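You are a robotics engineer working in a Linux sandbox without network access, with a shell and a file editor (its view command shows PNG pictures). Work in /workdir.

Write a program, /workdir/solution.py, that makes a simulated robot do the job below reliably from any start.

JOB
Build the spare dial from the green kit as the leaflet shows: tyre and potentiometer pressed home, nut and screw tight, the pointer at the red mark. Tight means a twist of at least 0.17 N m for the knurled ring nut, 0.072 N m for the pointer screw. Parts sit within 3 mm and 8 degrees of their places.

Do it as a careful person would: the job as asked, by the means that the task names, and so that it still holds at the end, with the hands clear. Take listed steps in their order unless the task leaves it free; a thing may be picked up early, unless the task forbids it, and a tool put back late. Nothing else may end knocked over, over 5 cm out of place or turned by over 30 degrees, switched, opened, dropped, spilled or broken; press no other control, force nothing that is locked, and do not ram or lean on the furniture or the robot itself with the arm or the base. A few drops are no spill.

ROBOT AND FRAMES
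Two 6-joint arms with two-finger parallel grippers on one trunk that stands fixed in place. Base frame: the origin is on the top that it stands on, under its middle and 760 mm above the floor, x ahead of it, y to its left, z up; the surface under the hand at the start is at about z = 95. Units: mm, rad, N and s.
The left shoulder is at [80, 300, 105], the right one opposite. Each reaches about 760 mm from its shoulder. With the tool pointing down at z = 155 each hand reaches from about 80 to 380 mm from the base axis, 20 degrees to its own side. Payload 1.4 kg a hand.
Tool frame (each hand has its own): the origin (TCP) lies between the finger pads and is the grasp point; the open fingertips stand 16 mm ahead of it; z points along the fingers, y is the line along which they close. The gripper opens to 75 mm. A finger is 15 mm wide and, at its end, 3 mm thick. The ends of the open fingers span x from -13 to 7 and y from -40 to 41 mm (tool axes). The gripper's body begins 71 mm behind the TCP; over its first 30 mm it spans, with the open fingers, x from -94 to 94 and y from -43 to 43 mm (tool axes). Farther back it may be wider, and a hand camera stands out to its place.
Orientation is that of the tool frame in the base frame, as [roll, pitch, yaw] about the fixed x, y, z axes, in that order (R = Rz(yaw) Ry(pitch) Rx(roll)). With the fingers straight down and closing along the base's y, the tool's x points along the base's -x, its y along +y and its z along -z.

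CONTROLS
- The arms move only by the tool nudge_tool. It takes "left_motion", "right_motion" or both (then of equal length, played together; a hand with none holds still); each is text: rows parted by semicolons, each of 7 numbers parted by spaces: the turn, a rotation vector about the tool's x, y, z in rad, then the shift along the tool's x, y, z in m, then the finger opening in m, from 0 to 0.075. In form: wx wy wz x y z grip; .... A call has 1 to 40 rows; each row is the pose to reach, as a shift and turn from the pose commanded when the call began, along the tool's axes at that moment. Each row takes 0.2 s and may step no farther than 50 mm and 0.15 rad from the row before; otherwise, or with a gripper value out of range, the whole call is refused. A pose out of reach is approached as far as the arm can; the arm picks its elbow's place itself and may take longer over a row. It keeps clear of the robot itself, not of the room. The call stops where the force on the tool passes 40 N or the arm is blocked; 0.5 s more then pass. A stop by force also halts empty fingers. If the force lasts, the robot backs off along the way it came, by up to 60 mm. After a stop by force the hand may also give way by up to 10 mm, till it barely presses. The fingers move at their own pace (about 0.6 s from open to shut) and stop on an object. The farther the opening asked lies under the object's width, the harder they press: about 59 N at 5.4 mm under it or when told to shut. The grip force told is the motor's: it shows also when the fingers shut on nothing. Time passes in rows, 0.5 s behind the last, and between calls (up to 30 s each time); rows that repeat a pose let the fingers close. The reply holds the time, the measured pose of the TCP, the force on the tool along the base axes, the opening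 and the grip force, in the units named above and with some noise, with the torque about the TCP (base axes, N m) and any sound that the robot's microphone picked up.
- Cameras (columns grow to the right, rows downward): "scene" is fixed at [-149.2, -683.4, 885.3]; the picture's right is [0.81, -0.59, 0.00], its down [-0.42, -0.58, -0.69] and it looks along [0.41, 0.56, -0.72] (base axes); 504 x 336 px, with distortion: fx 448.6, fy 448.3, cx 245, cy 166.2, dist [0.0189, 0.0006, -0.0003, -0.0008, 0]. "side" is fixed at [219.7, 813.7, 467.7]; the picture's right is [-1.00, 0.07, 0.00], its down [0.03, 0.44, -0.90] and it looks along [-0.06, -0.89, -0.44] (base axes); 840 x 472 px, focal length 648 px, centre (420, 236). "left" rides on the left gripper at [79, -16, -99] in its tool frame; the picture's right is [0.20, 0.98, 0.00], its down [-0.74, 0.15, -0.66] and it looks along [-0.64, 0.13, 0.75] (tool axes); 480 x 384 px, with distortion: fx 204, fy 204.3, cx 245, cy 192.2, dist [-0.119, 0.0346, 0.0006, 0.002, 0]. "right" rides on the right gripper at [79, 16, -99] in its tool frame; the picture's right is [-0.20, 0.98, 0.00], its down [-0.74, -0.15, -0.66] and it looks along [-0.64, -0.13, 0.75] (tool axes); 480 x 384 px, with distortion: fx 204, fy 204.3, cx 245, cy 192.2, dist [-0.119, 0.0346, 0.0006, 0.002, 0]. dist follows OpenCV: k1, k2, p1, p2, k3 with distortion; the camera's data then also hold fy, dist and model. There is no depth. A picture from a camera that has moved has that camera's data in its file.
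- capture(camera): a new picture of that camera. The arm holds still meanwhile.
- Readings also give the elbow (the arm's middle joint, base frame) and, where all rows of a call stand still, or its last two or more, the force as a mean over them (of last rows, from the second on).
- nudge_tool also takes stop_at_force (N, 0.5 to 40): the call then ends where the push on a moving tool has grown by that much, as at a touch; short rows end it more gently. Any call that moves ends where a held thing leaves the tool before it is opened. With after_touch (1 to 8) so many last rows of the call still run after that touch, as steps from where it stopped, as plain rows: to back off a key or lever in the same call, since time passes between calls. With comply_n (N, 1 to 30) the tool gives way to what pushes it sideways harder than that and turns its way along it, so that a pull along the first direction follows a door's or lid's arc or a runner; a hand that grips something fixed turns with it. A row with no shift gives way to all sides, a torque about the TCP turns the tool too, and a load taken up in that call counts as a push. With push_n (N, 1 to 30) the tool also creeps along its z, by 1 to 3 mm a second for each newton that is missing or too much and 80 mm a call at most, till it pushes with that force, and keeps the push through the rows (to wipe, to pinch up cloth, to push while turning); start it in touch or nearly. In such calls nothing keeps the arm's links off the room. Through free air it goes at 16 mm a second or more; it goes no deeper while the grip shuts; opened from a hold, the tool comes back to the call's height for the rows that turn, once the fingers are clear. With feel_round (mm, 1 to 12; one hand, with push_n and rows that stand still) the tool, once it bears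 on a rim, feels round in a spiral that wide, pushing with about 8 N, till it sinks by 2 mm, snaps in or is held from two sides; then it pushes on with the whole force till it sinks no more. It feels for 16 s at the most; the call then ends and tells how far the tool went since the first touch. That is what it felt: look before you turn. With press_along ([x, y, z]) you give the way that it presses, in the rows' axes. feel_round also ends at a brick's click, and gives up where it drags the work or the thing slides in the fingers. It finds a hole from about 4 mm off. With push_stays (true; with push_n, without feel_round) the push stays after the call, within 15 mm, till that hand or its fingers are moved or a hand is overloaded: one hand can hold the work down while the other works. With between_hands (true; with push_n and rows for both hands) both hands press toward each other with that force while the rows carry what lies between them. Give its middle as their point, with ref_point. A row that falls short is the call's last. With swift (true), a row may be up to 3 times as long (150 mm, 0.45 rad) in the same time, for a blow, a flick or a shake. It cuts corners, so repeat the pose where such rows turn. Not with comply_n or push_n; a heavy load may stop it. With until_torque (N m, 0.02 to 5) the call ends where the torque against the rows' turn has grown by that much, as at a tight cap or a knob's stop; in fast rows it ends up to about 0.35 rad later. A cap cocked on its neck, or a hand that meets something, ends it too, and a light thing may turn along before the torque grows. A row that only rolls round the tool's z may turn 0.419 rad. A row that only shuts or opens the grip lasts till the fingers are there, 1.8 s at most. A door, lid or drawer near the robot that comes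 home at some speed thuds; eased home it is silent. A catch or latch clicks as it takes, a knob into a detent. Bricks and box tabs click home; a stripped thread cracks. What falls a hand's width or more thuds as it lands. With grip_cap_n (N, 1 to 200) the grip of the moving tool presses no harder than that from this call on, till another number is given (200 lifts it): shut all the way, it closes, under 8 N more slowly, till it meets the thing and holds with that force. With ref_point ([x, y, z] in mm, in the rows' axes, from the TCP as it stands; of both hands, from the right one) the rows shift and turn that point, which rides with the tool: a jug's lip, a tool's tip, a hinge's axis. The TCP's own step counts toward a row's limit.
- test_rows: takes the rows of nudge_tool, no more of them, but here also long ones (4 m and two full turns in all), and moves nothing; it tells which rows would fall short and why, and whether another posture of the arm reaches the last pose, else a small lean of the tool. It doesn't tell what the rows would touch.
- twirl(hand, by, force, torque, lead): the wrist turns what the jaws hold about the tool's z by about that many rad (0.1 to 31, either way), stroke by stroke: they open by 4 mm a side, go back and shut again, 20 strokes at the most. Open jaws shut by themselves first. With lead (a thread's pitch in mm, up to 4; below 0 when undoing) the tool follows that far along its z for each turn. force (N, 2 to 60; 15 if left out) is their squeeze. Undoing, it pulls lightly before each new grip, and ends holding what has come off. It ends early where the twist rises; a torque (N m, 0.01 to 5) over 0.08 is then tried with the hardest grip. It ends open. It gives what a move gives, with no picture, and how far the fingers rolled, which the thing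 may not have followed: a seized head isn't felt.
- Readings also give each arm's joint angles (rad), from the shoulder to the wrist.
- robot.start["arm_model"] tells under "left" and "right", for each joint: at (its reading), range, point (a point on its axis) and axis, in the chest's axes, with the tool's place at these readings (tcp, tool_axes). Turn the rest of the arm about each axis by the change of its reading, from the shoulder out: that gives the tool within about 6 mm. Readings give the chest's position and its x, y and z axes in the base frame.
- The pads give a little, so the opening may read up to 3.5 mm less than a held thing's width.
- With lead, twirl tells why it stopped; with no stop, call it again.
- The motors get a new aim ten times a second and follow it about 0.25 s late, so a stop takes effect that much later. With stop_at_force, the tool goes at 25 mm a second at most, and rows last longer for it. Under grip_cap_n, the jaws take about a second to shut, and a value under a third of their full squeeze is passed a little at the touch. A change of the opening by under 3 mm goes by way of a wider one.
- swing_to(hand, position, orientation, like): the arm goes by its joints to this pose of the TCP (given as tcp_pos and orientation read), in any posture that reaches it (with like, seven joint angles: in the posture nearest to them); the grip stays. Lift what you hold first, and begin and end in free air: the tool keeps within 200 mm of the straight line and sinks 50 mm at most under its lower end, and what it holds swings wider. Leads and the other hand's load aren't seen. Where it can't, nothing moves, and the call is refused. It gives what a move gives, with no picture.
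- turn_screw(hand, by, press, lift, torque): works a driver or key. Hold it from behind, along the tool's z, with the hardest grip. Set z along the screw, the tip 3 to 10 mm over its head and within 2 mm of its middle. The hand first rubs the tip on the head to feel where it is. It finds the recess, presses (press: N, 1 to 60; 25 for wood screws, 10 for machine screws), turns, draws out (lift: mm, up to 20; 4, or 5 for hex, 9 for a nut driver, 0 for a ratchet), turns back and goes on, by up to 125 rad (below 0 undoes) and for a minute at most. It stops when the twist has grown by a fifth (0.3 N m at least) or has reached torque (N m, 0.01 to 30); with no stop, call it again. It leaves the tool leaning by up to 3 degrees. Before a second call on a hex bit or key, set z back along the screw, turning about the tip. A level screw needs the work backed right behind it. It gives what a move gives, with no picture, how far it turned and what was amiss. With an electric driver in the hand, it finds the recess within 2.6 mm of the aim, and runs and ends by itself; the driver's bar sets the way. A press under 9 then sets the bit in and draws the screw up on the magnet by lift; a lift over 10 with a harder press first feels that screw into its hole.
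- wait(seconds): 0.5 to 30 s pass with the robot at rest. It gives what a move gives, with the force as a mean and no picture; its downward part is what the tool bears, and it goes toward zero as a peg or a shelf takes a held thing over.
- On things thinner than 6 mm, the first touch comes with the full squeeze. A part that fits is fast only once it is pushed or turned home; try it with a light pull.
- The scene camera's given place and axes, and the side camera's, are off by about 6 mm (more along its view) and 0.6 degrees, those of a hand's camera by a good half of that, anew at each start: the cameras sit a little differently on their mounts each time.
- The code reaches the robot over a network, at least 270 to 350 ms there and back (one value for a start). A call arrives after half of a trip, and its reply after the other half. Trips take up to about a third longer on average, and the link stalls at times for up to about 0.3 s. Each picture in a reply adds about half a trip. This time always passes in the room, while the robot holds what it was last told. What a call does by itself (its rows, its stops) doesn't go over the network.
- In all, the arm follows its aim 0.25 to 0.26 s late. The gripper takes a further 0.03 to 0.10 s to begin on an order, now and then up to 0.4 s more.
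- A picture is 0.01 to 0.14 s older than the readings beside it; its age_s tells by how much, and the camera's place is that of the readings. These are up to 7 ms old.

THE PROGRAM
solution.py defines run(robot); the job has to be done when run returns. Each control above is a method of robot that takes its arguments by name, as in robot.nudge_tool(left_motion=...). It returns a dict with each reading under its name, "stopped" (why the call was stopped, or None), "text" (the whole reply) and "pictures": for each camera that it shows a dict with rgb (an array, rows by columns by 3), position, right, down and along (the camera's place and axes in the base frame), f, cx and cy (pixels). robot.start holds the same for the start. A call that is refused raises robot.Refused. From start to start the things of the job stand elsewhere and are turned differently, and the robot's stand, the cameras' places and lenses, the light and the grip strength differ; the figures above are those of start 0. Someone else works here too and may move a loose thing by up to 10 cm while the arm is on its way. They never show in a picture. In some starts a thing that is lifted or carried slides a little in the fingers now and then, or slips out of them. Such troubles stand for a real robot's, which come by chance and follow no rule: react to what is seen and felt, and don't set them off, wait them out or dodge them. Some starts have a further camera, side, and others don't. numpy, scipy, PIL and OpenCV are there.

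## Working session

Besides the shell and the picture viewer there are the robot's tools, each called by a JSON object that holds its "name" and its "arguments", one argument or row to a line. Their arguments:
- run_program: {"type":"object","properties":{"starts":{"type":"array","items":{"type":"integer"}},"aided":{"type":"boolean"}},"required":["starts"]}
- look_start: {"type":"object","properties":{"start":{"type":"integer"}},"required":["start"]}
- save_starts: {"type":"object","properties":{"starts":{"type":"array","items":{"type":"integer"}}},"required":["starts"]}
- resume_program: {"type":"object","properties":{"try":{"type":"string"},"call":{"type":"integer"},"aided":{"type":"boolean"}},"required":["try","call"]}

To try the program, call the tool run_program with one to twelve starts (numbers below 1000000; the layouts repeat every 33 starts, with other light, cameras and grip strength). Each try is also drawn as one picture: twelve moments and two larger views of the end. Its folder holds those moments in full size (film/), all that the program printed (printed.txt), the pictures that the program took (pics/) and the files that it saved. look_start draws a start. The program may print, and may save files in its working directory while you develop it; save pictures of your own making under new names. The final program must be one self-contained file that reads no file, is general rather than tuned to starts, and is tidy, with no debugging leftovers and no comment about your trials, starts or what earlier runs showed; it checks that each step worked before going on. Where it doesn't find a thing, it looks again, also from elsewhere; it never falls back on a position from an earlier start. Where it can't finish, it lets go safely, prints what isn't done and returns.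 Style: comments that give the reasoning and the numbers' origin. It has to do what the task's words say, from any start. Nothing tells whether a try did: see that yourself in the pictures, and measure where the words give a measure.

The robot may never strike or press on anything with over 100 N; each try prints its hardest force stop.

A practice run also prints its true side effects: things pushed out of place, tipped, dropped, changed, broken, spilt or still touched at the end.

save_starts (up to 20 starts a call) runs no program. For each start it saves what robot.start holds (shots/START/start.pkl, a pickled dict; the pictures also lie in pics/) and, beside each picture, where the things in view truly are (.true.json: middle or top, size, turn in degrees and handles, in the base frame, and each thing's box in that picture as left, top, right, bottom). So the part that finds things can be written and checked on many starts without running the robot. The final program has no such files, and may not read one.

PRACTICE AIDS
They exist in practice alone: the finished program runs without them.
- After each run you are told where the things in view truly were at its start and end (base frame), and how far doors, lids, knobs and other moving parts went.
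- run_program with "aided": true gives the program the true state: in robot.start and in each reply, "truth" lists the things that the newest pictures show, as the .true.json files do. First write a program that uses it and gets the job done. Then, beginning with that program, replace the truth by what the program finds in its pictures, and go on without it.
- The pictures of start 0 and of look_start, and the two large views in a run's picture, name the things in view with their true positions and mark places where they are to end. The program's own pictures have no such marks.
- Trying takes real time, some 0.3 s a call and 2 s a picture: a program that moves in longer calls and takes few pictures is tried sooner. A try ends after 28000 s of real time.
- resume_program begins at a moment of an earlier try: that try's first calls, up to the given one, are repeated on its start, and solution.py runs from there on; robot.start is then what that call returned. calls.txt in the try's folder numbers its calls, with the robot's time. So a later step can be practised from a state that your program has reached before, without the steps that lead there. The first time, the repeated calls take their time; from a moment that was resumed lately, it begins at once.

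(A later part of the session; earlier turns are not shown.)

```bash
cd /workdir; cat src/d_shapes.py src/b_board.py
```

```text
# ---------------------------------------------------------------------------- shapes

class Solid:
    """An upright prism. marked names its edges that show: b(ottom rim), t(op rim), s(ides)."""

    def __init__(self, z0, z1, colour, marked):
        self.z0, self.z1, self.colour, self.marked = z0, z1, colour, marked

    @property
    def rims(self):
        return [z for z, key in ((self.z0, 'b'), (self.z1, 't')) if key in self.marked]

    def raised(self, height):
        other = copy.copy(self)
        other.z0, other.z1 = self.z0 + height, self.z1 + height
        return other

    def stretch(self, eye, rays):
        """From and to which multiples of the rays they run between the solid's two heights."""
        t = (np.array([[self.z0], [self.z1]]) - eye[2]) / (rays[:, 2] + 1e-12)
        return t.min(0), t.max(0)


class Round(Solid):
    """A cylinder, or a ring where bore is given."""

    def __init__(self, radius, z0, z1, colour=None, marked='bts', bore=0.0, at=(0, 0)):
        super().__init__(z0, z1, colour, marked)
        self.radius, self.bore, self.at = radius, bore, np.array(at, float)
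        angles = np.arange(12) * np.pi / 6
        self.outline = self.at + radius * np.c_[np.cos(angles), np.sin(angles)]

    def sideways(self, xy):
        r = norm(xy - self.at)
        return np.maximum(r - self.radius, self.bore - r) if self.bore else r - self.radius

    def entry(self, eye, rays):
        """The multiple of each ray at which it first meets the solid; infinite for a miss."""
        o, d = eye[:2] - self.at, rays[:, :2]
        a, b = (d * d).sum(1) + 1e-12, d @ o

        def within(radius):
            root = b * b - a * (o @ o - radius ** 2)
            half = np.where(root > 0, np.sqrt(np.abs(root)), -np.inf)
            return (-b - half) / a, (-b + half) / a

        (t0, t1), (r0, r1), (b0, b1) = self.stretch(eye, rays), within(self.radius), within(self.bore)
        t = np.maximum(t0, r0)
        t = np.where((t > b0) & (t < b1), b1, t)
        return np.where(t < np.minimum(t1, r1), t, np.inf)

    def edges(self, eye, step):
        pieces = []
        for radius in (self.radius, self.bore)[:1 + (self.bore > 0)]:
            angles = np.linspace(0, 2 * np.pi, max(12, int(6 * radius / step)), endpoint=False)
            out = np.c_[np.cos(angles), np.sin(angles), 0 * angles]
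            pieces += [((*self.at, z) + radius * out, np.cross(EZ, out)) for z in self.rims]
        x, y = eye[:2] - self.at
        if 's' in self.marked and self.z1 - self.z0 > 3 and np.hypot(x, y) > 1.5 * self.radius:
            for a in np.arctan2(y, x) + np.array([-1, 1]) * np.arccos(self.radius / np.hypot(x, y)):
                p = self.at + self.radius * np.array([np.cos(a), np.sin(a)])
                pieces.append(line((*p, self.z0), (*p, self.z1), 1.5 * step))
        return pieces


class Block(Solid):
    """A prism over a convex outline, given anticlockwise."""

    def __init__(self, outline, z0, z1, colour=None, marked='bts'):
        super().__init__(z0, z1, colour, marked)
        self.outline = np.array(outline, float)
        sides = np.roll(self.outline, -1, 0) - self.outline
        self.normals = np.c_[sides[:, 1], -sides[:, 0]] / norm(sides)[:, None]
        self.levels = (self.outline * self.normals).sum(1)

    def sideways(self, xy):
        return (xy @ self.normals.T - self.levels).max(-1)

    def entry(self, eye, rays):
        rate = rays[:, :2] @ self.normals.T + 1e-12
        t, (t0, t1) = (self.levels - self.normals @ eye[:2]) / rate, self.stretch(eye, rays)
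        t0 = np.maximum(t0, np.where(rate < 0, t, -np.inf).max(1))
        return np.where(t0 < np.minimum(t1, np.where(rate > 0, t, np.inf).min(1)), t0, np.inf)

    def edges(self, eye, step):
        pieces = [line((*a, z), (*b, z), step) for z in self.rims
                  for a, b in zip(self.outline, np.roll(self.outline, -1, 0)) if norm(a - b) > 2.2]
        if 's' in self.marked and self.z1 - self.z0 > 4:
            pieces += [line((*p, self.z0), (*p, self.z1), 1.5 * step) for p in self.outline]
        return pieces


def box(x0, x1, y0, y1, *rest):
    return Block([(x0, y0), (x1, y0), (x1, y1), (x0, y1)], *rest)


def square(half, *rest):
    return box(-half, half, -half, half, *rest)


def handle(half, *rest):
    """A cross-section of the driver's handle: a rounded square, turned as it stands in its holder."""
    way = level((np.arange(20) + 0.5) * np.pi / 10)
    radius = half * (np.abs(way[:, :2] / (1, 0.913)) ** 2.7).sum(1) ** (-1 / 2.7)
    return Block((way * radius[:, None] @ rot(EZ * 11.7 * DEG).T)[:, :2], *rest)


def distance(solids, P):
    """How far the points P lie outside the nearest of these solids; below 0 inside."""
    nearest = np.full(P.shape[:-1], 1e3)
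    for solid in solids:
        a = solid.sideways(P[..., :2])
        b = np.maximum(solid.z0 - P[..., 2], P[..., 2] - solid.z1)
        outside = np.hypot(np.maximum(a, 0), np.maximum(b, 0))
        nearest = np.minimum(nearest, outside + np.minimum(np.maximum(a, b), 0))
    return nearest


SQUARE = (0, 90, 180, 270)
BITE = 4        # mm from the fingertips back to the middle of the pads' contact


@dataclass(eq=False)
class Part:
    """A thing of the kit. Its frame has the origin under its axis and, once it is mounted, lies
    like the kit's: keys toward +x, red mark and pointer toward +y."""

    name: str
    solids: list
    tips: float = 0         # the fingertips' height over its underside when it is held
    width: float = 0        # what the opening reads then
    opening: float = 0      # the opening to come in with
    entry: float = 0        # the height of its underside where it first meets the dial ...
    home: float = 0         # ... and where it is home
    press: float = 0        # the force in N that makes it snap home; 0 if it just slides on
    flats: tuple = ()       # the headings, in degrees, at which the pads meet flat sides
    bare: bool = False      # it is of bare steel
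    keyed: bool = False     # it fits only when turned like the foot
    stand: tuple = None     # where the kit keeps it, if that is on a post or in a holder
    sunk: float = 0         # how deep it stands in that holder
    waist: float = 0        # where along its axis it is taken when it lies, if not as it stands
    proof: float = 0.55     # the match, up to 1, that it reaches in a picture and other things don't
    T: np.ndarray = None    # its pose as last seen; None while it is lost or in a hand
    views: tuple = ()       # the pictures that show it at that pose
    last: np.ndarray = None     # while it is lost: its pose before
    first: np.ndarray = None    # the pose from which it was first taken

    @property
    def hull(self):
        return np.array([(*p, z) for s in self.solids for z in (s.z0, s.z1) for p in s.outline])

    @property
    def grasp_point(self):
        return np.array([0, 0, self.tips + BITE])

    @property
    def clear(self):
        """How far back from the grasp the fingers are well clear of it."""
        return max(35, self.hull[:, 2].max() - self.tips + 8)

    def kept_at(self, T):
        return bool(self.stand) and norm(T[:2, 3] - self.stand[:2]) < 5 and tilt_of(T) < 20 * DEG

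    def lose(self):
        self.T, self.views, self.last = None, (), self.last if self.T is None else self.T

    def coloured(self, colour):
        return [solid for solid in self.solids if solid.colour == colour]


def kit_parts():
    """The parts in the leaflet's order. Their measures come from fitting these shapes to
    hand-camera pictures; holes that only show as dark patches are drawn as such."""
    return [
        Part('tyre', [Round(28.8, 1.6, 16.5, 'dark', 'bs', 19.8), Round(28, 16.5, 18, 'dark', 't', 19.8)],
             tips=3, width=56.3, opening=75, entry=36, home=18, press=18),
        Part('potentiometer',
             [Round(15.9, 0.8, 22.3, None, 'b'), Round(16, 22.3, 29, 'blue', 'b'),
              Round(16, 29, 29.7, None, 't'), Round(5.8, 29.7, 45, 'yellow', 'bs'),
              square(4.15, 45, 59.2, None, 'ts'),
              square(2.2, 58.9, 59.22, 'dark', 't'), box(15, 22, -9.5, 9.5, 21, 22.5, 'red', 't')],
             tips=46.5, width=8.1, opening=28, entry=36, home=18, press=18, flats=SQUARE, keyed=True,
             proof=0.42),
        Part('scale', [Round(29.2, -0.3, 4, 'white', 'bt', 6.4), box(-1, 1, 21, 26.4, 3.9, 4.02, 'red', 't')],
             tips=-3, width=56, opening=72, entry=77, home=48, keyed=True, stand=(68, 118, 24)),
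        Part('washer', [Round(11.75, 0, 2, None, 't', 6.2)],
             tips=-1.5, width=22.2, opening=36, entry=77, home=52, stand=(-30, -100, 24), bare=True,
             proof=0.5),
        Part('nut', [Round(12.3, 0.1, 9.2, 'yellow', 'bts', 6.35)],
             tips=2, width=23.6, opening=38, entry=77, home=61.6),
        Part('pointer', [square(9.65, 0.2, 15.1, 'yellow'), square(2.7, 14.9, 15.12, 'dark', 't'),
                         Block([(-3.5, 9), (3.5, 9), (1.2, 34.5), (-1.2, 34.5)], 0.1, 3.4, 'yellow')],
             tips=5.5, width=18.4, opening=36, entry=77, home=65.4, flats=SQUARE, keyed=True),
        Part('screw', [Round(2, 0, 9.8, None, 's'), Round(4.35, 9.8, 13.4, 'dark', 'bt')],
             tips=10.3, width=7.7, opening=20, entry=80.5, home=75, stand=(-30, -212, 20), sunk=10,
             waist=11.6, bare=True, proof=0.3),
        Part('screwdriver',
             [Round(2.6, 5, 12, 'dark', 'bs'), Round(3, 12, 45.1, None, 's'), Round(1, 0, 5, None, ''),
              handle(13.2, 45.1, 55.5, 'green', 'b'), handle(13.25, 55.5, 63, 'dark', 'b'),
              handle(15, 63, 74, 'dark', ''), handle(17.2, 74, 87.5, 'dark', ''),
              handle(17.35, 87.5, 91, 'green', 'b'), handle(12, 91, 96, 'green', '')],
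             tips=42, width=28.3, opening=48, entry=89, home=81, flats=(11.7, 191.7),
             stand=(65.2, 208.4, 12), sunk=38, waist=55, proof=0.45)]


FOOT = [box(-40, 40, -45, 45, 12, 18, None, 't'), Round(19.7, 18, 36, None, 't', 16.4)]
# What stands on the board, likewise measured: the nest, the posts of scale, washer and screw, the
# nut's peg and the driver's holder.
FITTINGS = [box(-49, 49, -54, 54, 0, 17), Round(12, 0, 24, at=(68, 118)),
            Round(8, 0, 24, at=(-30, -100)), Round(5, 24, 28, at=(-30, -100)),
            Round(7.5, 0, 30, at=(-30, -212)), Round(5, 0, 18, at=(-30, -156)),
            Round(13, 0, 50, at=(65.2, 208.4))]


def floor_under(P):
    """The height of the bench, the board or the foot's plate under these points."""
    xy = np.asarray(P, float)[..., :2]
    return np.maximum(*(solid.z1 * (solid.sideways(xy) < 0) for solid in (box(*BOARD, 0, BOARD_TOP), FOOT[0])))


# ---------------------------------------------------------------------------- the kit's board
# Everything is planned in the kit's frame: origin on the bench under the hub, x toward the
# leaflet, y to the left. The measures come from fitting edges in many hand-camera pictures.

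BOARD = (-85.0, 125.0, -250.0, 250.0)    # x from, x to, y from, y to
BOARD_TOP = 12.0
NEST = (48.5, 53.5, 25.5, 8.0, 17.0)     # its four corners: outer x, outer y, length, width, top
# The printed words: text, middle x, middle y, type size (mm to the em).
WORDS = [('DIAL', 114.0, 15.5, 17.4), ('KIT', 114.0, -22.0, 17.4), ('SCALE', 22.0, 119.0, 9.6),
         ('SCREWDRIVER', 39.5, 209.5, 7.0), ('POINTER', 27.0, -125.5, 9.8),
         ('POTENTIOMETER', -69.5, 201.0, 7.7), ('TYRE', -69.5, 119.0, 9.6),
         ('WASHER', -70.0, -100.0, 9.6), ('RING NUT', -70.0, -158.0, 9.6),
         ('SCREW', -69.5, -212.0, 9.6)]
# The print is a bold grotesque; these are its letters' widths in thousandths of an em.
LETTER_WIDTH = dict(E=667, G=778, I=278, L=611, M=833, O=778, P=667, S=667, T=611, V=667, W=944,
                    Y=667, **{' ': 278})


def word_points(text, x, y, size):
    """Points that cover the ink of a printed word, drawn with OpenCV's stroke font."""
    scale, strips = 0.03, []                       # px to a thousandth of an em
    for letter in text:
        width = LETTER_WIDTH.get(letter, 722)
        left = 5 if letter in 'ATVWY' else 45 if letter in 'CGOS' else 70
        right = 70 if letter in 'HIMNU' else 45 if letter in 'CDEGOPS' else 10
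        strip = np.zeros((round(716 * scale), round(width * scale)), np.uint8)
        if letter != ' ':
            ink = cv2.putText(np.zeros((160, 160), np.uint8), letter, (25, 130), 0, 4, 255, 19)
            u, v, w, h = cv2.boundingRect(ink)
            a, b = round(left * scale), round((width - right) * scale)
            strip[:, a:b] = cv2.resize(ink[v:v + h, u:u + w], (b - a, len(strip)),
                                       interpolation=cv2.INTER_AREA)
        strips.append(strip)
    ink = np.hstack(strips)
    at = (np.argwhere(ink > 127) + 0.5 - np.array(ink.shape) / 2) * size / 1000 / scale
    return np.c_[x - at[:, 0], y - at[:, 1], np.full(len(at), BOARD_TOP)]


WORD_POINTS = [word_points(*word) for word in WORDS]


def find_word(view, points, T, reach):
    """How far the word is, in px, from where the camera pose T shows it; None if it isn't seen."""
    uv = view.project(points, T)
    if not view.shows(uv, reach + 4).all() or np.linalg.eigvalsh(np.cov(uv.T))[0] < 0.8:
        return None
    low = np.floor(uv.min(0)).astype(int) - 3
    size = np.ceil(uv.max(0)).astype(int) + 4 - low
    fine = np.zeros(size[::-1] * 4, np.float32)
    at = ((uv - low + 0.5) * 4).astype(int)
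    np.add.at(fine, (at[:, 1], at[:, 0]), 1)
    ink = cv2.resize(cv2.GaussianBlur(fine, (0, 0), 3.4), tuple(size), interpolation=cv2.INTER_AREA)
    outline = cv2.fillConvexPoly(np.zeros(size[::-1], np.uint8),
                                 cv2.convexHull(np.round(uv - low).astype(np.int32)), 1)
    outline = cv2.dilate(outline, np.ones((5, 5), np.uint8))
    (u0, v0), (u1, v1) = low - reach, low + size + reach
    if min(u0, v0) < 0 or u1 > view.size[0] or v1 > view.size[1]:
        return None
    window = np.log(view.img[v0:v1, u0:u1, 0] + 20)    # red parts white from green best
    match = np.nan_to_num(cv2.matchTemplate(window, ink, cv2.TM_CCOEFF_NORMED, mask=outline),
                          posinf=0, neginf=0)
    v, u = np.unravel_index(match.argmax(), match.shape)
    if match[v, u] < 0.65 or min(u, v) == 0 or max(u, v) == 2 * reach:
        return None
    m = match[v - 1:v + 2, u - 1:u + 2].astype(float)
    mixed = (m[0, 0] + m[2, 2] - m[0, 2] - m[2, 0]) / 4
    curve = np.array([[m[1, 0] - 2 * m[1, 1] + m[1, 2], mixed],
                      [mixed, m[0, 1] - 2 * m[1, 1] + m[2, 1]]]) - 1e-4 * np.eye(2)
    peak = -np.linalg.solve(curve, np.array([m[1, 2] - m[1, 0], m[2, 1] - m[0, 1]]) / 2)
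    return np.array([u, v]) - reach + np.clip(peak, -1, 1)


def board_edges(eye):
    """Where the green ends, seen from eye: the board's rim and the nest. Green lies on the left."""
    x0, x1, y0, y1 = BOARD
    corners = [(x, y, BOARD_TOP) for x, y in ((x0, y0), (x1, y0), (x1, y1), (x0, y1))]
    pieces = [line(a, b, 6, 3) for a, b in zip(corners, corners[1:] + corners[:1])]
    X, Y, length, width, top = NEST
    for sx, sy in ((1, 1), (1, -1), (-1, 1), (-1, -1)):
        path = np.array([(X - length, Y - width), (X - length, Y), (X, Y), (X, Y - length),
                         (X - width, Y - length)])[::sx * sy] * (sx, sy)
        for a, b in zip(path, path[1:]):
            faces_eye = (a[1] - b[1]) * (eye[0] - a[0]) + (b[0] - a[0]) * (eye[1] - a[1]) > 0
            z = BOARD_TOP if faces_eye else top
            pieces.append(line((*a, z), (*b, z), 2.2, 2.5))
    return joined(pieces)


def board_marks(view, T, reach):
    """The board's edges and words as found in the picture: point, pixel, normal and deviation."""
    P, D = board_edges(T[:3, 3])
    uv, n = across(view, P, D, T)
    seen = view.shows(uv)
    marks = [(np.zeros((0, 3)), np.zeros((0, 2)), np.zeros((0, 2)), np.zeros(0))]
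    if seen.any():
        P, uv, n = P[seen], uv[seen], n[seen]
        offset, strength = find_edges(view, uv, n, reach,
                                      lambda a, b: greenness(a) - greenness(b) > 0.06)
        # Edges are found to 0.15 px, but neighbours err alike, so each counts for less.
        marks.append([a[strength > 0] for a in
                      (P, uv + offset[:, None] * n, n, np.full(len(P), 0.7))])
    for points in WORD_POINTS:
        offset = find_word(view, points, T, int(reach) + 1)
        if offset is not None:
            middle = np.tile(points.mean(0), (2, 1))
            marks.append((middle, view.project(middle, T) + offset, np.eye(2), np.full(2, 0.2)))
    return joined(marks)


def fit_board(view, T, cov, reaches, start=None):
    """The camera's pose in the kit's frame, its information, and how many marks agree with it."""
    def measure(T, reach):
        P, uv, n, sigma = board_marks(view, T, reach)
        return lambda T: ((view.project(P, T) - uv) * n).sum(1), sigma

    T, info, errors = fit_pose(T, cov, measure, reaches, start)
    return T, info, int((np.abs(errors) < 0.7).sum())


def find_board(views, within=900):
    """The kit's frame in the views' frame, from the green that they show, or None."""
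    cell = 3.0
    xs = ys = np.arange(-within - 270, within + 270, cell)
    grid = np.stack(np.broadcast_arrays(xs[:, None], ys, BOARD_TOP), -1)
    evidence = np.zeros(grid.shape[:2], np.float32)
    for view in views:
        uv = view.project(grid)
        c, seen = view.colours(uv), view.shows(uv)
        if seen.any():
            c = c / np.median(c[seen], 0) * 100         # most of the bench is grey
            green = (greenness(c) > 0.1) & (c[..., 1] > c[..., 2])
            evidence += seen * np.where(green, 1, -0.25)    # an arm may hide the green
    best = (0, None)
    r = np.arange(-100, 101) * cell
    for yaw in np.arange(-60, 61, 2) * DEG:
        x = r[:, None] * np.cos(yaw) + r * np.sin(yaw)
        y = r * np.cos(yaw) - r[:, None] * np.sin(yaw)
        outside = np.max([BOARD[0] - x, x - BOARD[1], BOARD[2] - y, y - BOARD[3]], 0)
        nest = (np.abs(x) < NEST[0] - 8) & (np.abs(y) < NEST[1] - 8)
        shape = np.where(nest, -2, np.where(outside < 0, 1, -2.0 * (outside < 25)))
        score = cv2.filter2D(evidence, -1, shape.astype(np.float32), borderType=cv2.BORDER_CONSTANT)
        i, j = np.unravel_index(score.argmax(), score.shape)
        if score[i, j] > max(best[0], 1000):            # a tenth of the board, seen once
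            best = (score[i, j], upright((xs[i], ys[j], 0), yaw))
    return best[1]
```

```bash
cd /workdir; cat src/e_see.py
```

```text
# ---------------------------------------------------------------------------- seeing the parts

COLOURS = ['yellow', 'blue', 'red', 'green', 'dark', 'white']
# The board as the backdrop of the parts, set a little low so that it never hides their lower rims.
BACKDROP = Part('board', [box(*BOARD, 0, BOARD_TOP - 3, 'green')] + FITTINGS[1:], T=np.eye(4))
# The nest's corners and the printed words, which are no bigger than the smallest parts.
PATCHES = Part('patches', [box(*sorted(sx * np.array(xs)), *sorted(sy * np.array(ys)), 11, 17)
                           for sx, sy in product((-1, 1), (-1, 1))
                           for xs, ys in (((22, 49), (45, 54)), ((40, 49), (27, 54)))]
               + [box(*np.ravel([P.min(0) - 1, P.max(0) + 1], 'F')[:4], 11, 13) for P in WORD_POINTS],
               T=np.eye(4))
FAR = 420       # mm from the camera; beyond, a nut has too few pixels to be told from a pointer


def tints(c):
    """How much of each of the COLOURS a pixel has, so scaled that a step of 1 is beyond doubt."""
    R, G, B = np.moveaxis(c, -1, 0)
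    total = R + G + B + 15
    light = np.log(total)
    return np.stack([(R + G - 2 * B) / total / 0.1, (B - G) / total / 0.05, (R - G) / total / 0.04,
                     (G - R) / total / 0.05, -light / 0.2, light / 0.08], -1)


def colour_cast(view):
    """The tints of grey in this picture: nearly all that is not green in it is grey."""
    c = view.img[::6, ::6].reshape(-1, 3)
    return np.median(tints(c[greenness(c) <= np.percentile(greenness(c), 40)]), 0)


def first_hits(eye, P, part, T, others):
    """For rays from eye through P, in the frame of the part at T: at which multiple of its length
    each first meets a solid, and that solid's colour as a row of flags."""
    scene = [(solid, np.eye(4)) for solid in part.solids]
    for other in others:
        A = inv(other.T) @ T
        scene += [(solid, A) for solid in other.solids]
    hits = np.array([s.entry(apply(A, eye), (P - eye) @ A[:3, :3].T) for s, A in scene])
    hits[hits < 0] = np.inf
    palette = np.array([[solid.colour == c for c in COLOURS] for solid, _ in scene], float)
    return hits.min(0), palette[hits.argmin(0)] * np.isfinite(hits.min(0))[:, None]


class Outline:
    """The edges of a part at the pose T that a view shows, with the colours due on their sides."""

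    def __init__(self, view, part, T, others=()):
        eye = apply(inv(T), view.T[:3, 3])
        px = norm(eye) / view.f[0]                      # the size of a pixel there, in mm
        P, D = joined([piece for solid in part.solids for piece in solid.edges(eye, 2.5 * px)])
        side = np.cross(P - eye, D)
        side *= 0.7 * px / (norm(side)[:, None] + 1e-9)
        first, colours = first_hits(eye, np.vstack([P, P - side, P + side]), part, T, others)
        _, before, behind = colours.reshape(3, len(P), -1)
        uv, n = across(view, apply(T, P), D @ T[:3, :3].T)
        clear = first[:len(P)] > 1 - 0.4 / norm(eye)    # nothing lies before the edge
        k = clear & view.shows(uv - n) & view.shows(uv + n)
        self.view, self.P, self.D, self.due = view, P[k], D[k], (before - behind)[k]
        if part.bare:
            self.due[self.due[:, 3] != 0, 4] = 0    # it may glare, and the green tells enough
        self.due /= np.maximum(np.abs(self.due).sum(1, keepdims=True), 1)
        self.coloured = self.due.any(1)
        self.in_sight = k.sum() / max(clear.sum(), 0.3 * len(P))

    def pixels(self, T):
        return across(self.view, apply(T, self.P), self.D @ T[:3, :3].T)

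    def agrees(self, before, behind):
        """For colours of shape (edge points, any, 3): whether they step as they should."""
        step = ((tints(before) - tints(behind)) * self.due[:, None]).sum(-1)
        return ~self.coloured[:, None] | (step > 1)

    def marks(self, T, reach):
        """Edge points, and the pixels and normals of the edges found next to them."""
        uv, n = self.pixels(T)
        offset, strength = find_edges(self.view, uv, n, reach, self.agrees)
        uv = uv + offset[:, None] * n
        k = (strength > 0) & self.view.shows(uv)
        return self.P[k], uv[k], n[k]

    def scores(self, T, shifts):
        """How well the picture bears the outline out when that is shifted by so many px: 0 to 1."""
        uv, n = self.pixels(T)
        before, behind = (self.view.colours((uv + 1.3 * s * n)[:, None] + shifts) for s in (-1, 1))
        strength = norm(before - behind) / (norm(before + behind) / 2 + 25)
        weight = np.where(self.coloured, 1, 0.4)
        return weight @ (np.minimum(strength / 0.15, 1) * self.agrees(before, behind)) / weight.sum()


def fit_part(views, part, T, cov, others=(), reaches=(3, 2), start=None):
    """The part's pose from its edges and a prior, and the share of its edges that were found."""
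    outlines = []

    def measure(T, reach):
        outlines[:] = [o for o in (Outline(v, part, T, others) for v in views) if len(o.P)]
        marks = [(o.view, *o.marks(T, reach)) for o in outlines]

        def errors(T):
            return np.concatenate([[]] + [((view.project(apply(T, P)) - uv) * n).sum(1)
                                          for view, P, uv, n in marks])
        return errors, 0.9

    T, _, errors = fit_pose(T, cov, measure, reaches, start)
    return T, (np.abs(errors) < 0.8).sum() / max(sum(len(o.P) for o in outlines), 20)


def slide_search(view, part, guesses, span, others=()):
    """The guesses, each slid level by up to span mm to where it fits best; the best first."""
    found = []
    for T in guesses:
        outline = Outline(view, part, T, others)
        if outline.in_sight > 0.4 and len(outline.P) > 10:
            middle = apply(T, outline.P.mean(0))
            step = 1.4 * norm(middle - view.T[:3, 3]) / view.f[0]
            r = np.arange(-(span // step), span // step + 1) * step
            ways = np.array([(x, y, 0) for x in r for y in r if np.hypot(x, y) <= span])
            scores = outline.scores(T, view.project(middle + ways) - view.project(middle))
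            found.append((scores.max(), shifted(T, ways[scores.argmax()])))
    return [T for _, T in sorted(found, key=lambda f: -f[0])]


def contrast(found, covered, heights):
    """How clearly, up to 1, the covered pixels stand out from the plain surfaces behind them, which
    their heights tell apart. Steel mirrors the room: it may be dark or glaring, but is never green."""
    odd = np.full(len(found), np.nan)
    for height in np.unique(heights):
        k = heights == height
        if (k & ~covered).sum() >= 20:
            usual = np.median(found[k & ~covered], 0)
            change = (found[k] - usual)
            # On the green a shadow changes the light but not the hue.
            change = -change[:, 3] / usual[3] if usual[3] > 1.5 else norm(change[:, [0, 4]]) / 2
            change = np.clip(1.6 * change - 0.3, 0, 1)
            if change[~covered[k]].mean() < 0.4:
                odd[k] = change
    inside, outside = (odd[np.isfinite(odd) & side] for side in (covered, ~covered))
    if len(inside) < max(10, 0.3 * covered.sum()):
        return 0.0
    return max(inside.mean() - 2 * outside.mean(), 0)


def likeness(view, part, T, others=()):
    """How well the part's colours lie where the pose T has them, and not round it: up to 1."""
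    eye, hull = apply(inv(T), view.T[:3, 3]), part.hull
    middle = (hull.min(0) + hull.max(0)) / 2
    axes = view.T[:3, :2].T @ T[:3, :3]                 # the picture's, in the part's frame
    ray = (middle - eye) / norm(middle - eye)
    axes = np.linalg.qr((axes - np.outer(axes @ ray, ray)).T)[0].T
    extent = (hull - middle) @ axes.T
    grid = np.meshgrid(*np.linspace(extent.min(0) - 6, extent.max(0) + 6, 40).T)
    P = middle + np.reshape(grid, (2, -1)).T @ axes
    uv = view.project(apply(T, P))
    k = view.shows(uv, 0)
    if k.sum() < 300:
        return 0.0
    depth, due = first_hits(eye, P[k], part, T, others)
    found = tints(view.colours(uv[k][None])[0]) - colour_cast(view)
    # On the dial, or sunk in its post, it has too little of a plain surface round it.
    if part.bare and norm(T[:2, 3]) > 5 and not (part.sunk and part.kept_at(T)):
        behind = first_hits(eye, P[k], Part('', []), T, [*others, PATCHES])[0]
        heights = apply(T, eye + (P[k] - eye) * np.minimum(behind, 9)[:, None])[:, 2]
        return contrast(found, depth < behind, np.round(np.maximum(heights, 0)))
    found[:, :2] = np.clip(found[:, :2] - 0.8, 0, 1.5)  # yellow and blue are there or not
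    own = [i for i in (0, 1) if part.coloured(COLOURS[i])]
    own = own or [i for i in (3, 4, 5) if (i == 3 or part.coloured(COLOURS[i])) and due[:, i].std() > 0.1]
    fits = [np.mean((due[:, i] - due[:, i].mean()) * found[:, i])
            / (due[:, i].std() * found[:, i].std() + 1e-3) for i in own]
    if part.name == 'screwdriver' and not stands(T):     # the handle alone looks alike end for end
        shank, grip = Part('shank', part.solids[:3], bare=True), Part('handle', part.solids[3:], T=T)
        fits += [likeness(view, shank, T, [*others, grip])] * len(fits)
    return max(np.mean(fits or 0.6), 0)


def turned_by_red(views, part, T, others=()):
    """T turned about the part's axis to where its red mark or copper tab shows, and whether it was
    seen. Where the mark is hidden, it counts that it shows nowhere else."""
    mark = part.coloured('red')[0]
    P = np.array([(*p, mark.z1) for p in mark.outline])
    P = np.vstack([(2 * P + P.mean(0)) / 3, (P + np.roll(P, 1, 0) + P.mean(0)) / 3])
    turns = np.arange(0, 360, 2) * DEG
    P = np.vstack([P @ rot(EZ * turn).T for turn in turns])
    plain = Part(part.name, [solid for solid in part.solids if solid is not mark])
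    votes = np.full(len(turns), 1e-3)
    for view in views:
        uv = view.project(apply(T, P))
        seen = view.shows(uv) & (first_hits(apply(inv(T), view.T[:3, 3]), P, plain, T, others)[0] > 1)
        if seen.any():
            c = tints(view.colours(uv[None])[0])
            red = np.minimum(c[:, 2], c[:, 2] + 1 - 0.6 * c[:, 0])      # brass is not red
            red = red - max(np.percentile(red[seen], 70), colour_cast(view)[2])
            votes += (seen * np.clip(red - 0.4, -0.2, 2)).reshape(len(turns), -1).mean(1)
    peak = np.maximum(votes - 0.6 * votes.max(), 0) * (np.cos(turns - turns[votes.argmax()]) > 0.7)
    best = np.angle(peak @ np.exp(1j * turns) + 1e-9 * np.exp(1j * turns[votes.argmax()]))
    return T @ upright((0, 0, 0), best), votes.max()


def stands(T):
    return tilt_of(T) < 6 * DEG


def rested(part, T):
    """T raised or lowered until the part rests on the bench or the board."""
    rims = [np.linspace((*a, z), (*b, z), 5) for solid in part.solids for z in (solid.z0, solid.z1)
            for a, b in zip(solid.outline, np.roll(solid.outline, 1, 0))]
    P = apply(T, np.vstack(rims + [(0, 0, 0)]))
    return shifted(T, EZ * (floor_under(P) - P[:, 2]).max())


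def postures(part, fallen):
    """The ways in which a part may lie: upright, or else propped on an edge or on its side."""
    yaws = np.arange(0, 360, 20)
    if not fallen:      # screw and driver do not stand on their tips
        return [rot(EZ * yaw * DEG) for yaw in (yaws if part.flats else [0]) if not part.sunk]
    leans = {'pointer': [(tilt, roll) for tilt in (20, 40) for roll in range(0, 360, 45)]
             + [(90, 0), (90, 90), (90, 270), (180, 0)],
             'potentiometer': [(90, 45), (90, 135)], 'screw': [(76, 0)],
             'screwdriver': [(tilt, 11.7) for tilt in (45, 65, 85, 105)]}.get(part.name, [(15, 0)])
    return [rot(EZ * yaw * DEG) @ rot(EX * tilt * DEG) @ rot(EZ * roll * DEG)
            for yaw in yaws for tilt, roll in leans]


def odd_spots(view, part, others):
    """Pixels where something stands out from bench or board that no known thing explains."""
    known = copy.copy(view)
    known.hidden = view.hidden.copy()
    for other in [*others] + [PATCHES] * part.bare:
        for solid in other.solids[other is BACKDROP:]:
            hide(known, apply(other.T, Part('', [solid]).hull), margin=1)
    for stretch in zip(RED_LEAD, RED_LEAD[1:]):
        hide(known, stretch, margin=4)
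    cell = 2.0
    grid = np.stack(np.broadcast_arrays(np.arange(-230, 160, cell)[:, None],
                                        np.arange(-400, 380, cell), BOARD_TOP), -1)
    uv = view.project(grid)
    c = view.colours(uv)
    odd = tints(c) - tints(cv2.medianBlur(c.astype(np.uint8), 51).astype(np.float32))
    odd = np.clip((odd[..., 0] if part.coloured('yellow') else norm(odd[..., 3:5])) - 0.8, 0, 3)
    shown = known.shows(uv)
    if part.bare:       # on the board any speck that is not green; the bench has more of its own
        rim, green = box(*BOARD, 0, 0).sideways(grid[..., :2]), tints(c)[..., 3]
        usual = np.median(green[(rim < 0) & view.shows(uv)])
        odd = np.where(rim < 0, np.clip(usual - green - 1, 0, 3), 0.2 * odd) * (np.abs(rim - 4) > 7)
    odd = cv2.GaussianBlur((odd * shown).astype(np.float32), (0, 0), np.ptp(part.hull[:, 0]) / 3 / cell)
    peaks = np.argwhere((odd == cv2.dilate(odd, np.ones((13, 13)))) & (odd > 0.15))
    peaks = [(i, j) for i, j in peaks if norm(grid[i, j] - view.T[:3, 3]) < FAR]
    return [uv[p] for p in sorted(peaks, key=lambda p: -odd[p])[:5]]


def refit(views, part, T, others, slack=4):
    """Fits a loose part from near T. Returns how well the newest view bears it out, up to 1, and
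    the pose. One that stands is kept level and placed by the newest picture alone, so that the
    hand meets it as its own camera sees it."""
    if stands(T):
        cov = spread((slack, slack, 0.2), (0.1, 0.1, 15 if part.flats else 0.1))
        T, share = fit_part(views[-1:], part, upright(T[:3, 3], yaw_of(T)), cov, others)
    else:       # washer and screw show too little to tell their height and tilt
        cov = spread((2, 2, 0.3), (2, 2, 20)) if part.bare else spread(3, 8)
        T, share = fit_part(views, part, T, cov, others, (4, 3, 2))
    return np.sqrt(share * likeness(views[-1], part, T, others)), T


def borne_out(views, part, T, others):
    """How well all these views bear out the pose T. The whole part from nearby counts the most,
    and a glimpse of its corner, which many poses match, is not enough."""
    weights = [Outline(view, part, T, others).in_sight ** 2
               * min(1, 250 / norm(view.T[:3, 3] - T[:3, 3])) ** 3 for view in views]
    weights, qualities = np.array([(w, refit([view], part, T, others, 2)[0] if w > 0.01 else 0)
                                   for w, view in zip(weights, views)]).T
    mean = weights @ qualities / (weights.sum() + 0.03)
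    # Many a speck passes for washer or screw from one side, but hardly from two.
    return min(mean, np.sort([0, *qualities])[-2]) if part.bare else mean


def search(view, part, others, fallen):
    """The best match of a part anywhere on the bench in this view, given as by refit."""
    middle = part.hull.mean(0)
    best, turns = (0, None), postures(part, fallen)
    for uv in odd_spots(view, part, others) if turns else ():
        guesses = []
        for R in turns:
            T = pose(view.on_plane(uv, BOARD_TOP), R)
            for _ in range(2):
                at = apply(rested(part, T), middle)
                T = shifted(T, (view.on_plane(uv, at[2]) - at) * (1, 1, 0))
            guesses.append(rested(part, T))
        span = 8 + 0.3 * np.ptp(part.hull[:, 0])
        guesses = slide_search(view, part, guesses, span, others)[:24]
        for T in sorted(guesses, key=lambda T: -likeness(view, part, T, others))[:5 if fallen else 2]:
            for _ in range(2):
                quality, T = refit([view], part, rested(part, T), others)
            if quality > best[0] and abs(rested(part, T)[2, 3] - T[2, 3]) < 4:
                best = (quality, T)
    return best


def pivoting(hold, point, axis, degrees):
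    """The covariance of a pose that may turn by so much about an axis through one of its points."""
    way = np.r_[np.cross(axis, hold[:3, 3] - apply(hold, point)), axis]
    return np.outer(way, way) * (degrees * DEG) ** 2


def see_hold(view, part, hold):
    """The pose of a held part in the tool's frame, which is the view's.

    A part slides down by its weight or pivots between the pads. The fit is good to 1 mm and so is
    the pose known from gripping, so only a clear change counts. Washer and screw show too little.
    The driver rocks on the bulge of its handle, and stands out far enough for a fit to 0.3 mm."""
    if part.name in ('washer', 'screw'):
        return hold
    driver = part.name == 'screwdriver'
    middle = (0, 0, 78) if driver else part.grasp_point
    cov = spread((0.15, 0.15, 3), 0.2) + pivoting(hold, middle, EY, 4)
    if driver:
        cov += spread((1.5, 0.3, 0), (0, 0, 3)) + pivoting(hold, middle, EX, 2)
    fits = [fit_part([view], part, hold, cov, (), (6, 4, 3, 2)[1 - driver:], shifted(hold, z * EZ))
            for z in (0, 4, 8)]
    T, share = max(fits, key=lambda fit: fit[1] + 0.08 * (fit is fits[0]))
    slide, turn = (apply(T, middle) - apply(hold, middle))[2], norm(between(hold, T)[3:])
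    if share < 0.45 or not driver and slide < 2.2 and turn < 3.5 * DEG:
        return hold
    return T if driver else shifted(T, -min(slide, 0) * EZ)
```

```bash
cd /workdir; cat src/f_cell.py src/g_find.py
```

```text
# ---------------------------------------------------------------------------- room to move

# What stands round the board, in the kit's frame; triangulated from hand-camera pictures.
FLOOR = [box(-400, 600, -900, 325, -50, 0), box(*BOARD, 0, BOARD_TOP)]
FURNITURE = [box(-12, 330, -1100, -299, 78, 96), Round(18, 0, 80, at=(12, -325)),   # shelf, its leg
             box(5, 330, -1100, -400, 96, 125),                     # switch and wiring on the shelf
             box(130, 240, -370, -295, 96, 215),                    # battery
             box(200, 700, 400, 900, -200, 260)]                    # cabinet
FURNITURE += [box(130 + 0.78 * z, 400, -145, 275, z, z + 20) for z in range(0, 300, 20)]   # leaflet
SHELF = Part('shelf', FURNITURE[:2], T=np.eye(4))
RED_LEAD = np.vstack([line(a, b, 10, 0)[0] for a, b in (
    ((23, -400, 105), (28, -292, 98)), ((28, -292, 98), (64, -271, 89)),
    ((64, -271, 89), (112, -251, 107)), ((112, -251, 107), (140, -258, 160)),
    ((140, -258, 160), (150, -300, 205)))])

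# The hand as balls (x, y, z, radius): one finger, with y from half the opening, and the rest.
FINGER_BALLS = np.array([(x, y, z, r) for xs, y, z, r in (
    ((5, 0, -5), 1.4, 14, 1.8), ((5, -2, -10), 2, 8, 2.6), ((4, -6, -16), 2.8, 0, 3.4),
    ((3, -10, -24), 3.8, -11, 4.6), ((0, -18, -37), 8, -30, 9), ((-4, -30, -58), 12, -52, 13))
    for x in xs])
BODY_BALLS = np.array([(x, y, -86, 20) for x in (-75, -45, -15) for y in (-34, 0, 34)]
                      + [(30, 0, -112, 20), (-44, 0, -130, 36), (*WRIST, 48)])


def balls_of(hand, q, opening, load=True):
    """The arm at the readings q as balls in the kit's frame: the hand's, then the links'."""
    T = hand.true_pose(q)
    read, points, axes = hand.chain.forward(q)
    fingers = [(FINGER_BALLS + (0, opening / 2, 0, 0)) * (1, sign, 1, 1) for sign in (-1, 1)]
    own = np.vstack(fingers + [BODY_BALLS, (*hand.lens[:3, 3], 22)])
    own[:, :3] = apply(T, own[:, :3])
    if hand.held and load:
        P = apply(T @ hand.hold, hand.held.hull)
        own = np.vstack([own, np.c_[P, np.zeros(len(P))]])
    links = np.vstack([np.linspace(points[0] - (0, 0, 30), points[1], 2),      # base
                       np.linspace(points[1], points[2], 7)[1:],               # upper arm
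                       np.linspace(points[2], points[3], 7)[1:], points[4]])   # forearm, wrist motor
    links = np.vstack([apply(hand.base, links[:8]), apply(T @ inv(read), links[8:])])
    return own, np.c_[links, np.full(len(links), 42.0)]


def gap(a, b):
    """The least distance between two sets of balls."""
    return (norm(a[:, None, :3] - b[:, :3]) - a[:, 3:] - b[:, 3]).min()


class Cell:
    """Both arms and what they must keep clear of."""

    def __init__(self, robot, kit):
        self.robot = robot
        self.hands = [Hand(robot, side, kit) for side in ('left', 'right')]
        self.parts = kit_parts()            # those not yet mounted, and the driver
        self.dial = Part('dial', list(FOOT), T=np.eye(4))
        self.mast = [Round(50, 0, 700, at=inv(kit)[:2, 3])]     # the robot's own camera mast
        for part in self.parts:
            part.T = part.stand and upright(part.stand)

    def other(self, hand):
        return self.hands[hand is self.hands[0]]

    def things(self, *but):
        return [part for part in self.parts + [self.dial] if part.T is not None and part not in but]

    def clearance(self, P, but=()):
        """How far the points P are from the kit's fittings and parts. A lost one may still be there."""
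        places = [(part, part.last if part.T is None else part.T) for part in self.parts + [self.dial]]
        return np.min([distance(FITTINGS, P)] + [distance(part.solids, apply(inv(T), P))
                                                 for part, T in places if T is not None and part not in but], 0)

    def room(self, hand, qs, opening, but=(), alone=False):
        """For each of the readings qs: the gaps to small things, to the bench and to the rest.

        alone leaves out the hand's load, and all of the other arm but its base."""
        arms = [balls_of(hand, q, opening, not alone) for q in qs]
        balls = np.array([np.vstack([own, links[8:]]) for own, links in arms])
        P, radius = balls[..., :3], balls[..., 3]
        large = np.minimum(distance(FURNITURE + self.mast, P),
                           norm(P[..., None, :] - RED_LEAD).min(-1) - 4)
        large = (large - radius).min(1)
        other = self.other(hand)
        others = np.vstack(balls_of(other, other.q, other.width))
        for i, (own, links) in enumerate(arms):
            large[i] = min(large[i], gap(own, links[:6]),
                           gap(balls[i], others[-15:-13] if alone else others) - 15)
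        floor = distance(FLOOR, P) - radius - 8 * (radius > 10)     # only the fingers may come close
        return np.c_[(self.clearance(P, but) - radius).min(1), floor.min(1), large]

    def rate(self, hand, T, way, opening, but=()):
        """How well the hand can come to the pose T from way (a vector) off: 0 for not at all, to 1."""
        q = hand.reading_for(T)
        off = None if q is None else hand.reading_for(hand.eased(shifted(T, way)), q)
        if off is None:
            return 0.0
        small, floor, large = self.room(hand, [q, (q + off) / 2, off], opening, but, True).min(0)
        leeway = min(hand.chain.leeway(q), hand.chain.leeway(off) + 0.05)
        # Full marks from 8 mm to small things, 24 mm to furniture and 0.25 rad to the joints' ends.
        return np.clip([(small - 0.5) / 7.5, (large - 6) / 18, (leeway - 0.03) / 0.22, 99 * floor],
                       0, 1).prod()

    def route(self, hand, goal, opening, wanted):
        """Joint readings to pass through on the way to goal with the wanted room; or None."""
        ends = self.room(hand, [hand.q, goal], opening)

        def free(a, b):
            qs = joint_steps(hand, a, b, 12)
            tips = np.array([hand.true_pose(q)[:3, 3] for q in [hand.q, goal] + qs])
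            # Next to its ends the way may be as tight as they are.
            near = ends - 2 + 0.15 * norm(tips[2:, None] - tips[:2])[..., None]
            return (self.room(hand, qs, opening) >= np.minimum(wanted, near.min(1))).all()

        if free(hand.q, goal):
            return [goal]
        leave, come = ([q for q in self.exits(hand, end) if free(end, q)] for end in (hand.q, goal))
        length = lambda *way: np.abs(np.diff([hand.q, *way, goal], axis=0)).max(1).sum()
        for a, b in sorted(((a, b) for a in leave for b in come), key=lambda ab: length(*ab))[:60]:
            if free(a, b):
                return [a, b, goal]
        # Else by way of a place on the robot's side of the board, where the air is free.
        detours = [hand.reading_for(pointing_down((x, y, z), heading_of(hand.true_pose(q)), pitch * DEG))
                   for q in ((hand.q + goal) / 2, goal) for z, pitch in ((130, 0), (180, 20))
                   for x in (-30, -100) for y in range(-420, 421, 70)]
        for via in sorted((q for q in detours if q is not None), key=length)[:40]:
            a = next((a for a in leave if free(a, via)), None)
            b = next((b for b in come if a is not None and free(via, b)), None)
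            if b is not None:
                return [a, via, b, goal]
        return None

    def exits(self, hand, q):
        """Readings over the pose of q, behind it, and toward the dial, where nothing hangs over."""
        T = hand.true_pose(q)
        out, ways = level(hand.bearing(T[:3, 3])), []
        # The wrist's range ends at a height of 160 mm unless the tool leans outward.
        for z, back, lean in ((75, 0, 0), (105, 0, 0), (135, 0, 0), (135, 50, 0), (165, 10, 15),
                              (195, 30, 25)):
            if z > T[2, 3] + 10:
                ways.append(np.r_[(z - T[2, 3]) * EZ - back * out, np.cross(out, EZ) * lean * DEG])
        inward = -level(np.arctan2(T[1, 3], T[0, 3]))
        if norm(T[:2, 3]) > 180 or T[2, 2] > -np.cos(15 * DEG):
            ways += [np.r_[way, 0, 0, 0] for way in (-50 * T[:3, 2], 50 * inward, 70 * inward + 30 * EZ,
                                                     50 * (EZ - out), 50 * (EZ - T[:3, 2]))]
        found = [hand.reading_for(moved(T, way), q) for way in ways]
        return [q] + [other for other in found if other is not None]

    def travel(self, hand, T, opening=OPEN):
        """Takes the hand to the true pose T round all obstacles, and empty fingers to opening."""
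        goal = hand.reading_for(hand.eased(T))
        if goal is None:
            raise Trouble(f'the {hand.side} hand cannot reach a place')
        opening = hand.opening if hand.held else opening
        width = hand.width if hand.held else max(hand.width, opening)
        # A finger's breadth of room if it can be had, else what the arm needs at the least.
        way = self.route(hand, goal, width, (14, 14, 18)) or self.route(hand, goal, width, (6, 8, 10))
        if way is None:
            raise Trouble(f'the {hand.side} hand finds no free way')
        aims, at = [], hand.q
        for q in way:
            if q is not at:
                aims += [hand.chain.forward(s)[0] for s in joint_steps(hand, at, q, 38)]
                aims.append(aims[-1])       # lest the arm, which trails, cut the corner
                at = q
        aims.pop()
        # The fingers change late, when nothing that they have let go of is between them any more.
        openings = [hand.opening] * (len(aims) - 4) + [opening] * min(4, len(aims))
        for k in range(0, len(aims), 40):
            if hand.send(aims[k:k + 40], openings[k:k + 40]):
                raise Trouble(f'the {hand.side} hand was stopped on its way')
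        hand.trim()

    def park(self, hand):
        """Takes the hand out to its own side, where it is in nobody's way or light."""
        side = 1 if hand.side == 'left' else -1
        T = pointing_down(hand.shoulder * (1, 1, 0) + (140, side * 170, 150), side * 50 * DEG)
        if norm(hand.tool[:3, 3] - T[:3, 3]) > 40:
            self.travel(hand, T)

    def make_way(self, hand):
        """Parks the other hand, so that this one has the board to itself."""
        self.park(self.other(hand))


def joint_steps(hand, a, b, step):
    """Readings from a to b, so close that the tool goes about step mm, or 0.125 rad, at most."""
    poses = [hand.chain.forward(q)[0] for q in np.linspace(a, b, 5)]
    ways = np.array([between(A, B) for A, B in zip(poses, poses[1:])])
    count = int(4 * max(norm(ways[:, :3]).max() / step, norm(ways[:, 3:]).max() / 0.125)) + 1
    return list(np.linspace(a, b, count + 1)[1:])


# ---------------------------------------------------------------------------- looking round

# Tool poses (place, heading, pitch) whose pictures together show the board and the bench round it.
SURVEY = [((-60, -190, 175), 40, 10), ((-20, -140, 110), 60, 0),
          ((20, 100, 185), -20, 15), ((0, 40, 130), -30, 0)]
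# Plain shapes first: what is found no longer misleads the search for the rest.
LOOSE = ['tyre', 'nut', 'potentiometer', 'pointer']


class Scout(Cell):
    """Keeps track of where the parts are."""

    def __init__(self, robot, kit):
        super().__init__(robot, kit)
        self.view = None        # the newest picture

    def look(self, hand):
        """A picture in which the board is found, and with it the hand's true pose."""
        self.view = hand.look()
        if not self.view.located:
            hand.doubt()
            self.view = hand.look()
        return self.view

    def look_from(self, hand, T):
        """The view from the tool pose T; None if the hand cannot get there."""
        if hand.held or self.rate(hand, T, 0 * EZ, OPEN) == 0:
            return None
        try:
            self.make_way(hand)
            self.travel(hand, T)
        except Trouble as trouble:
            print(f'{trouble}; looking from elsewhere')
            return None
        return self.look(hand)

    def acquaint(self, hand):
        """Until it has seen the board an arm may be 30 mm off, so it first does that in free air."""
        for y, turn in ((150, 0), (110, 40), (190, -40), (60, 0)):
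            if hand.sightings < 2:
                place = np.array([-40, np.clip(hand.shoulder[1], -y, y), 140])
                self.look_from(hand, pointing_down(place, hand.bearing(place) + turn * DEG))

    def nearer_first(self, p):
        return sorted(self.hands, key=lambda hand: norm(hand.shoulder[:2] - p[:2]))

    def survey_views(self):
        for place, heading, pitch in SURVEY:
            for hand in self.nearer_first(np.array(place)):
                view = self.look_from(hand, pointing_down(place, heading * DEG, pitch * DEG))
                if view is not None:
                    yield view
                    break

    def views_round(self, p):
        """Pictures of the place p from three sides, then of the whole bench, then of its rim."""
        rim = [(x, y) for x in (-110, 60) for y in (-240, -80, 80, 240)]
        places = [p] + sorted(np.array(rim, float), key=lambda other: norm(other - p[:2]))
        for place in places:
            for turn in (0, 70, -70) if place is p else (0,):
                for hand, (back, z) in product(self.nearer_first(place),
                                               ((-10, 105), (30, 135), (-20, 135), (80, 135))):
                    heading = hand.bearing(place) + turn * DEG
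                    T = pointing_down((*place[:2], z) - back * level(heading), heading)
                    view = self.look_from(hand, T)
                    if view is not None:
                        yield view
                        break
            if place is p:
                yield from self.survey_views()

    def backdrop(self, part):
        return [BACKDROP, SHELF] + self.things(part)

    def confirm(self, part, view):
        """Refines the part's pose from the view, or finds it gone. A view that cannot tell leaves it."""
        others = self.backdrop(part)
        near = norm(view.T[:3, 3] - part.T[:3, 3]) < 300
        if not (near and view.located and Outline(view, part, part.T, others).in_sight > 0.45):
            return False
        views, T = part.views[-3:] + (view,), part.T
        if part.kept_at(T) and abs(T[2, 3] - part.stand[2]) < 4:
            quality, T = refit(views, part, upright(part.stand, yaw_of(T)), others, slack=0.7)
        else:
            turns = np.array([0, -12, 12, -24, 24] if part.flats and stands(T) else [0]) * DEG
            guesses = slide_search(view, part, [T @ upright(0, turn) for turn in turns], 8, others)
            quality, T = max((refit(views, part, guess, others) for guess in [T] + guesses[:2]),
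                             key=lambda found: found[0])
        if quality < part.proof:
            part.lose()
            return False
        part.T, part.views = T, views
        return True

    def search(self, part, views, earlier=()):
        """Takes the best match of the part in these views for its pose, if they and the earlier
        ones bear it out."""
        others, best = self.backdrop(part), (part.proof, None, None)
        views = [view for view in views if view.located]
        witnesses = [view for view in earlier if view.located] + views
        for fallen in (False, True):
            for view in views:
                found = [search(view, part, others, fallen)]
                if part.stand and not fallen and norm(part.last[:2, 3] - part.stand[:2]) < 15:
                    found.append(refit([view], part, upright(part.stand), others, slack=0.7))
                # With more freedom a fallen posture matches a little better by chance.
                best = max([best] + [(borne_out(witnesses, part, T, others) - 0.04 * fallen, T, view)
                                     for quality, T in found if quality > part.proof],
                           key=lambda match: match[0])
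            # A part across the board's rim may be propped on it and yet pass for a level one.
            if best[1] is not None and best[0] > part.proof + 0.1 and not on_rim(part, best[1]):
                break
        if best[1] is not None:
            part.T, part.views = best[1], (best[2],)
            for view in witnesses:
                if view is not best[2] and likeness(view, part, part.T, others) > min(part.proof, 0.5):
                    part.views = (view,) + part.views

    def orient(self, part):
        """Turns a part with a red mark as its pictures show. Tells whether they leave no doubt."""
        if not part.coloured('red') or not stands(part.T):
            return True
        T, votes = turned_by_red(part.views, part, part.T, self.backdrop(part))
        if part.flats:          # the flats tell the turn more finely, but for a quarter
            off = wrap(yaw_of(part.T) - yaw_of(T), 90 * DEG)
            T = T @ upright(0, off if abs(off) < 25 * DEG else 0)
        part.T = T
        return votes > 0.3

    def find(self, part):
        """Looks from one place after another until the part is seen, and how it is turned."""
        if part.T is None and self.view is not None:
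            self.search(part, [self.view])
        if part.T is not None and self.orient(part):
            return
        place = part.last if part.T is None else part.T
        earlier = []
        for view in self.views_round(np.zeros(3) if place is None else place[:3, 3]):
            if part.T is not None:
                self.confirm(part, view)
            if part.T is None:
                self.search(part, [view], earlier[-3:] if part.bare else ())
            earlier.append(view)
            if part.T is not None and (self.orient(part) or len(earlier) > 2):
                return
        raise Trouble(f'the {part.name} is nowhere to be seen')

    def survey(self):
        """Lifts both hands from where they start, and finds the parts that lie about."""
        for hand in self.hands:
            # Up, back and leaning outward: the hands start over the leaflet and the wiring.
            T = hand.tool
            out = level(hand.bearing(T[:3, 3]))
            back = min(100, norm(T[:2, 3] - hand.shoulder[:2]) - 200)
            hand.go(moved(T, np.r_[35 * EZ - back * out, np.cross(out, EZ) * 10 * DEG]))
        views = list(self.survey_views())
        for part in sorted((p for p in self.parts if not p.stand), key=lambda p: LOOSE.index(p.name)):
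            self.search(part, views)
        self.view = None


def on_rim(part, T):
    """Whether some of the part lies over the board and some beside it, or nearly so."""
    outside = box(*BOARD, 0, 0).sideways(apply(T, part.hull)[:, :2])
    return outside.min() < 6 and outside.max() > -6
```

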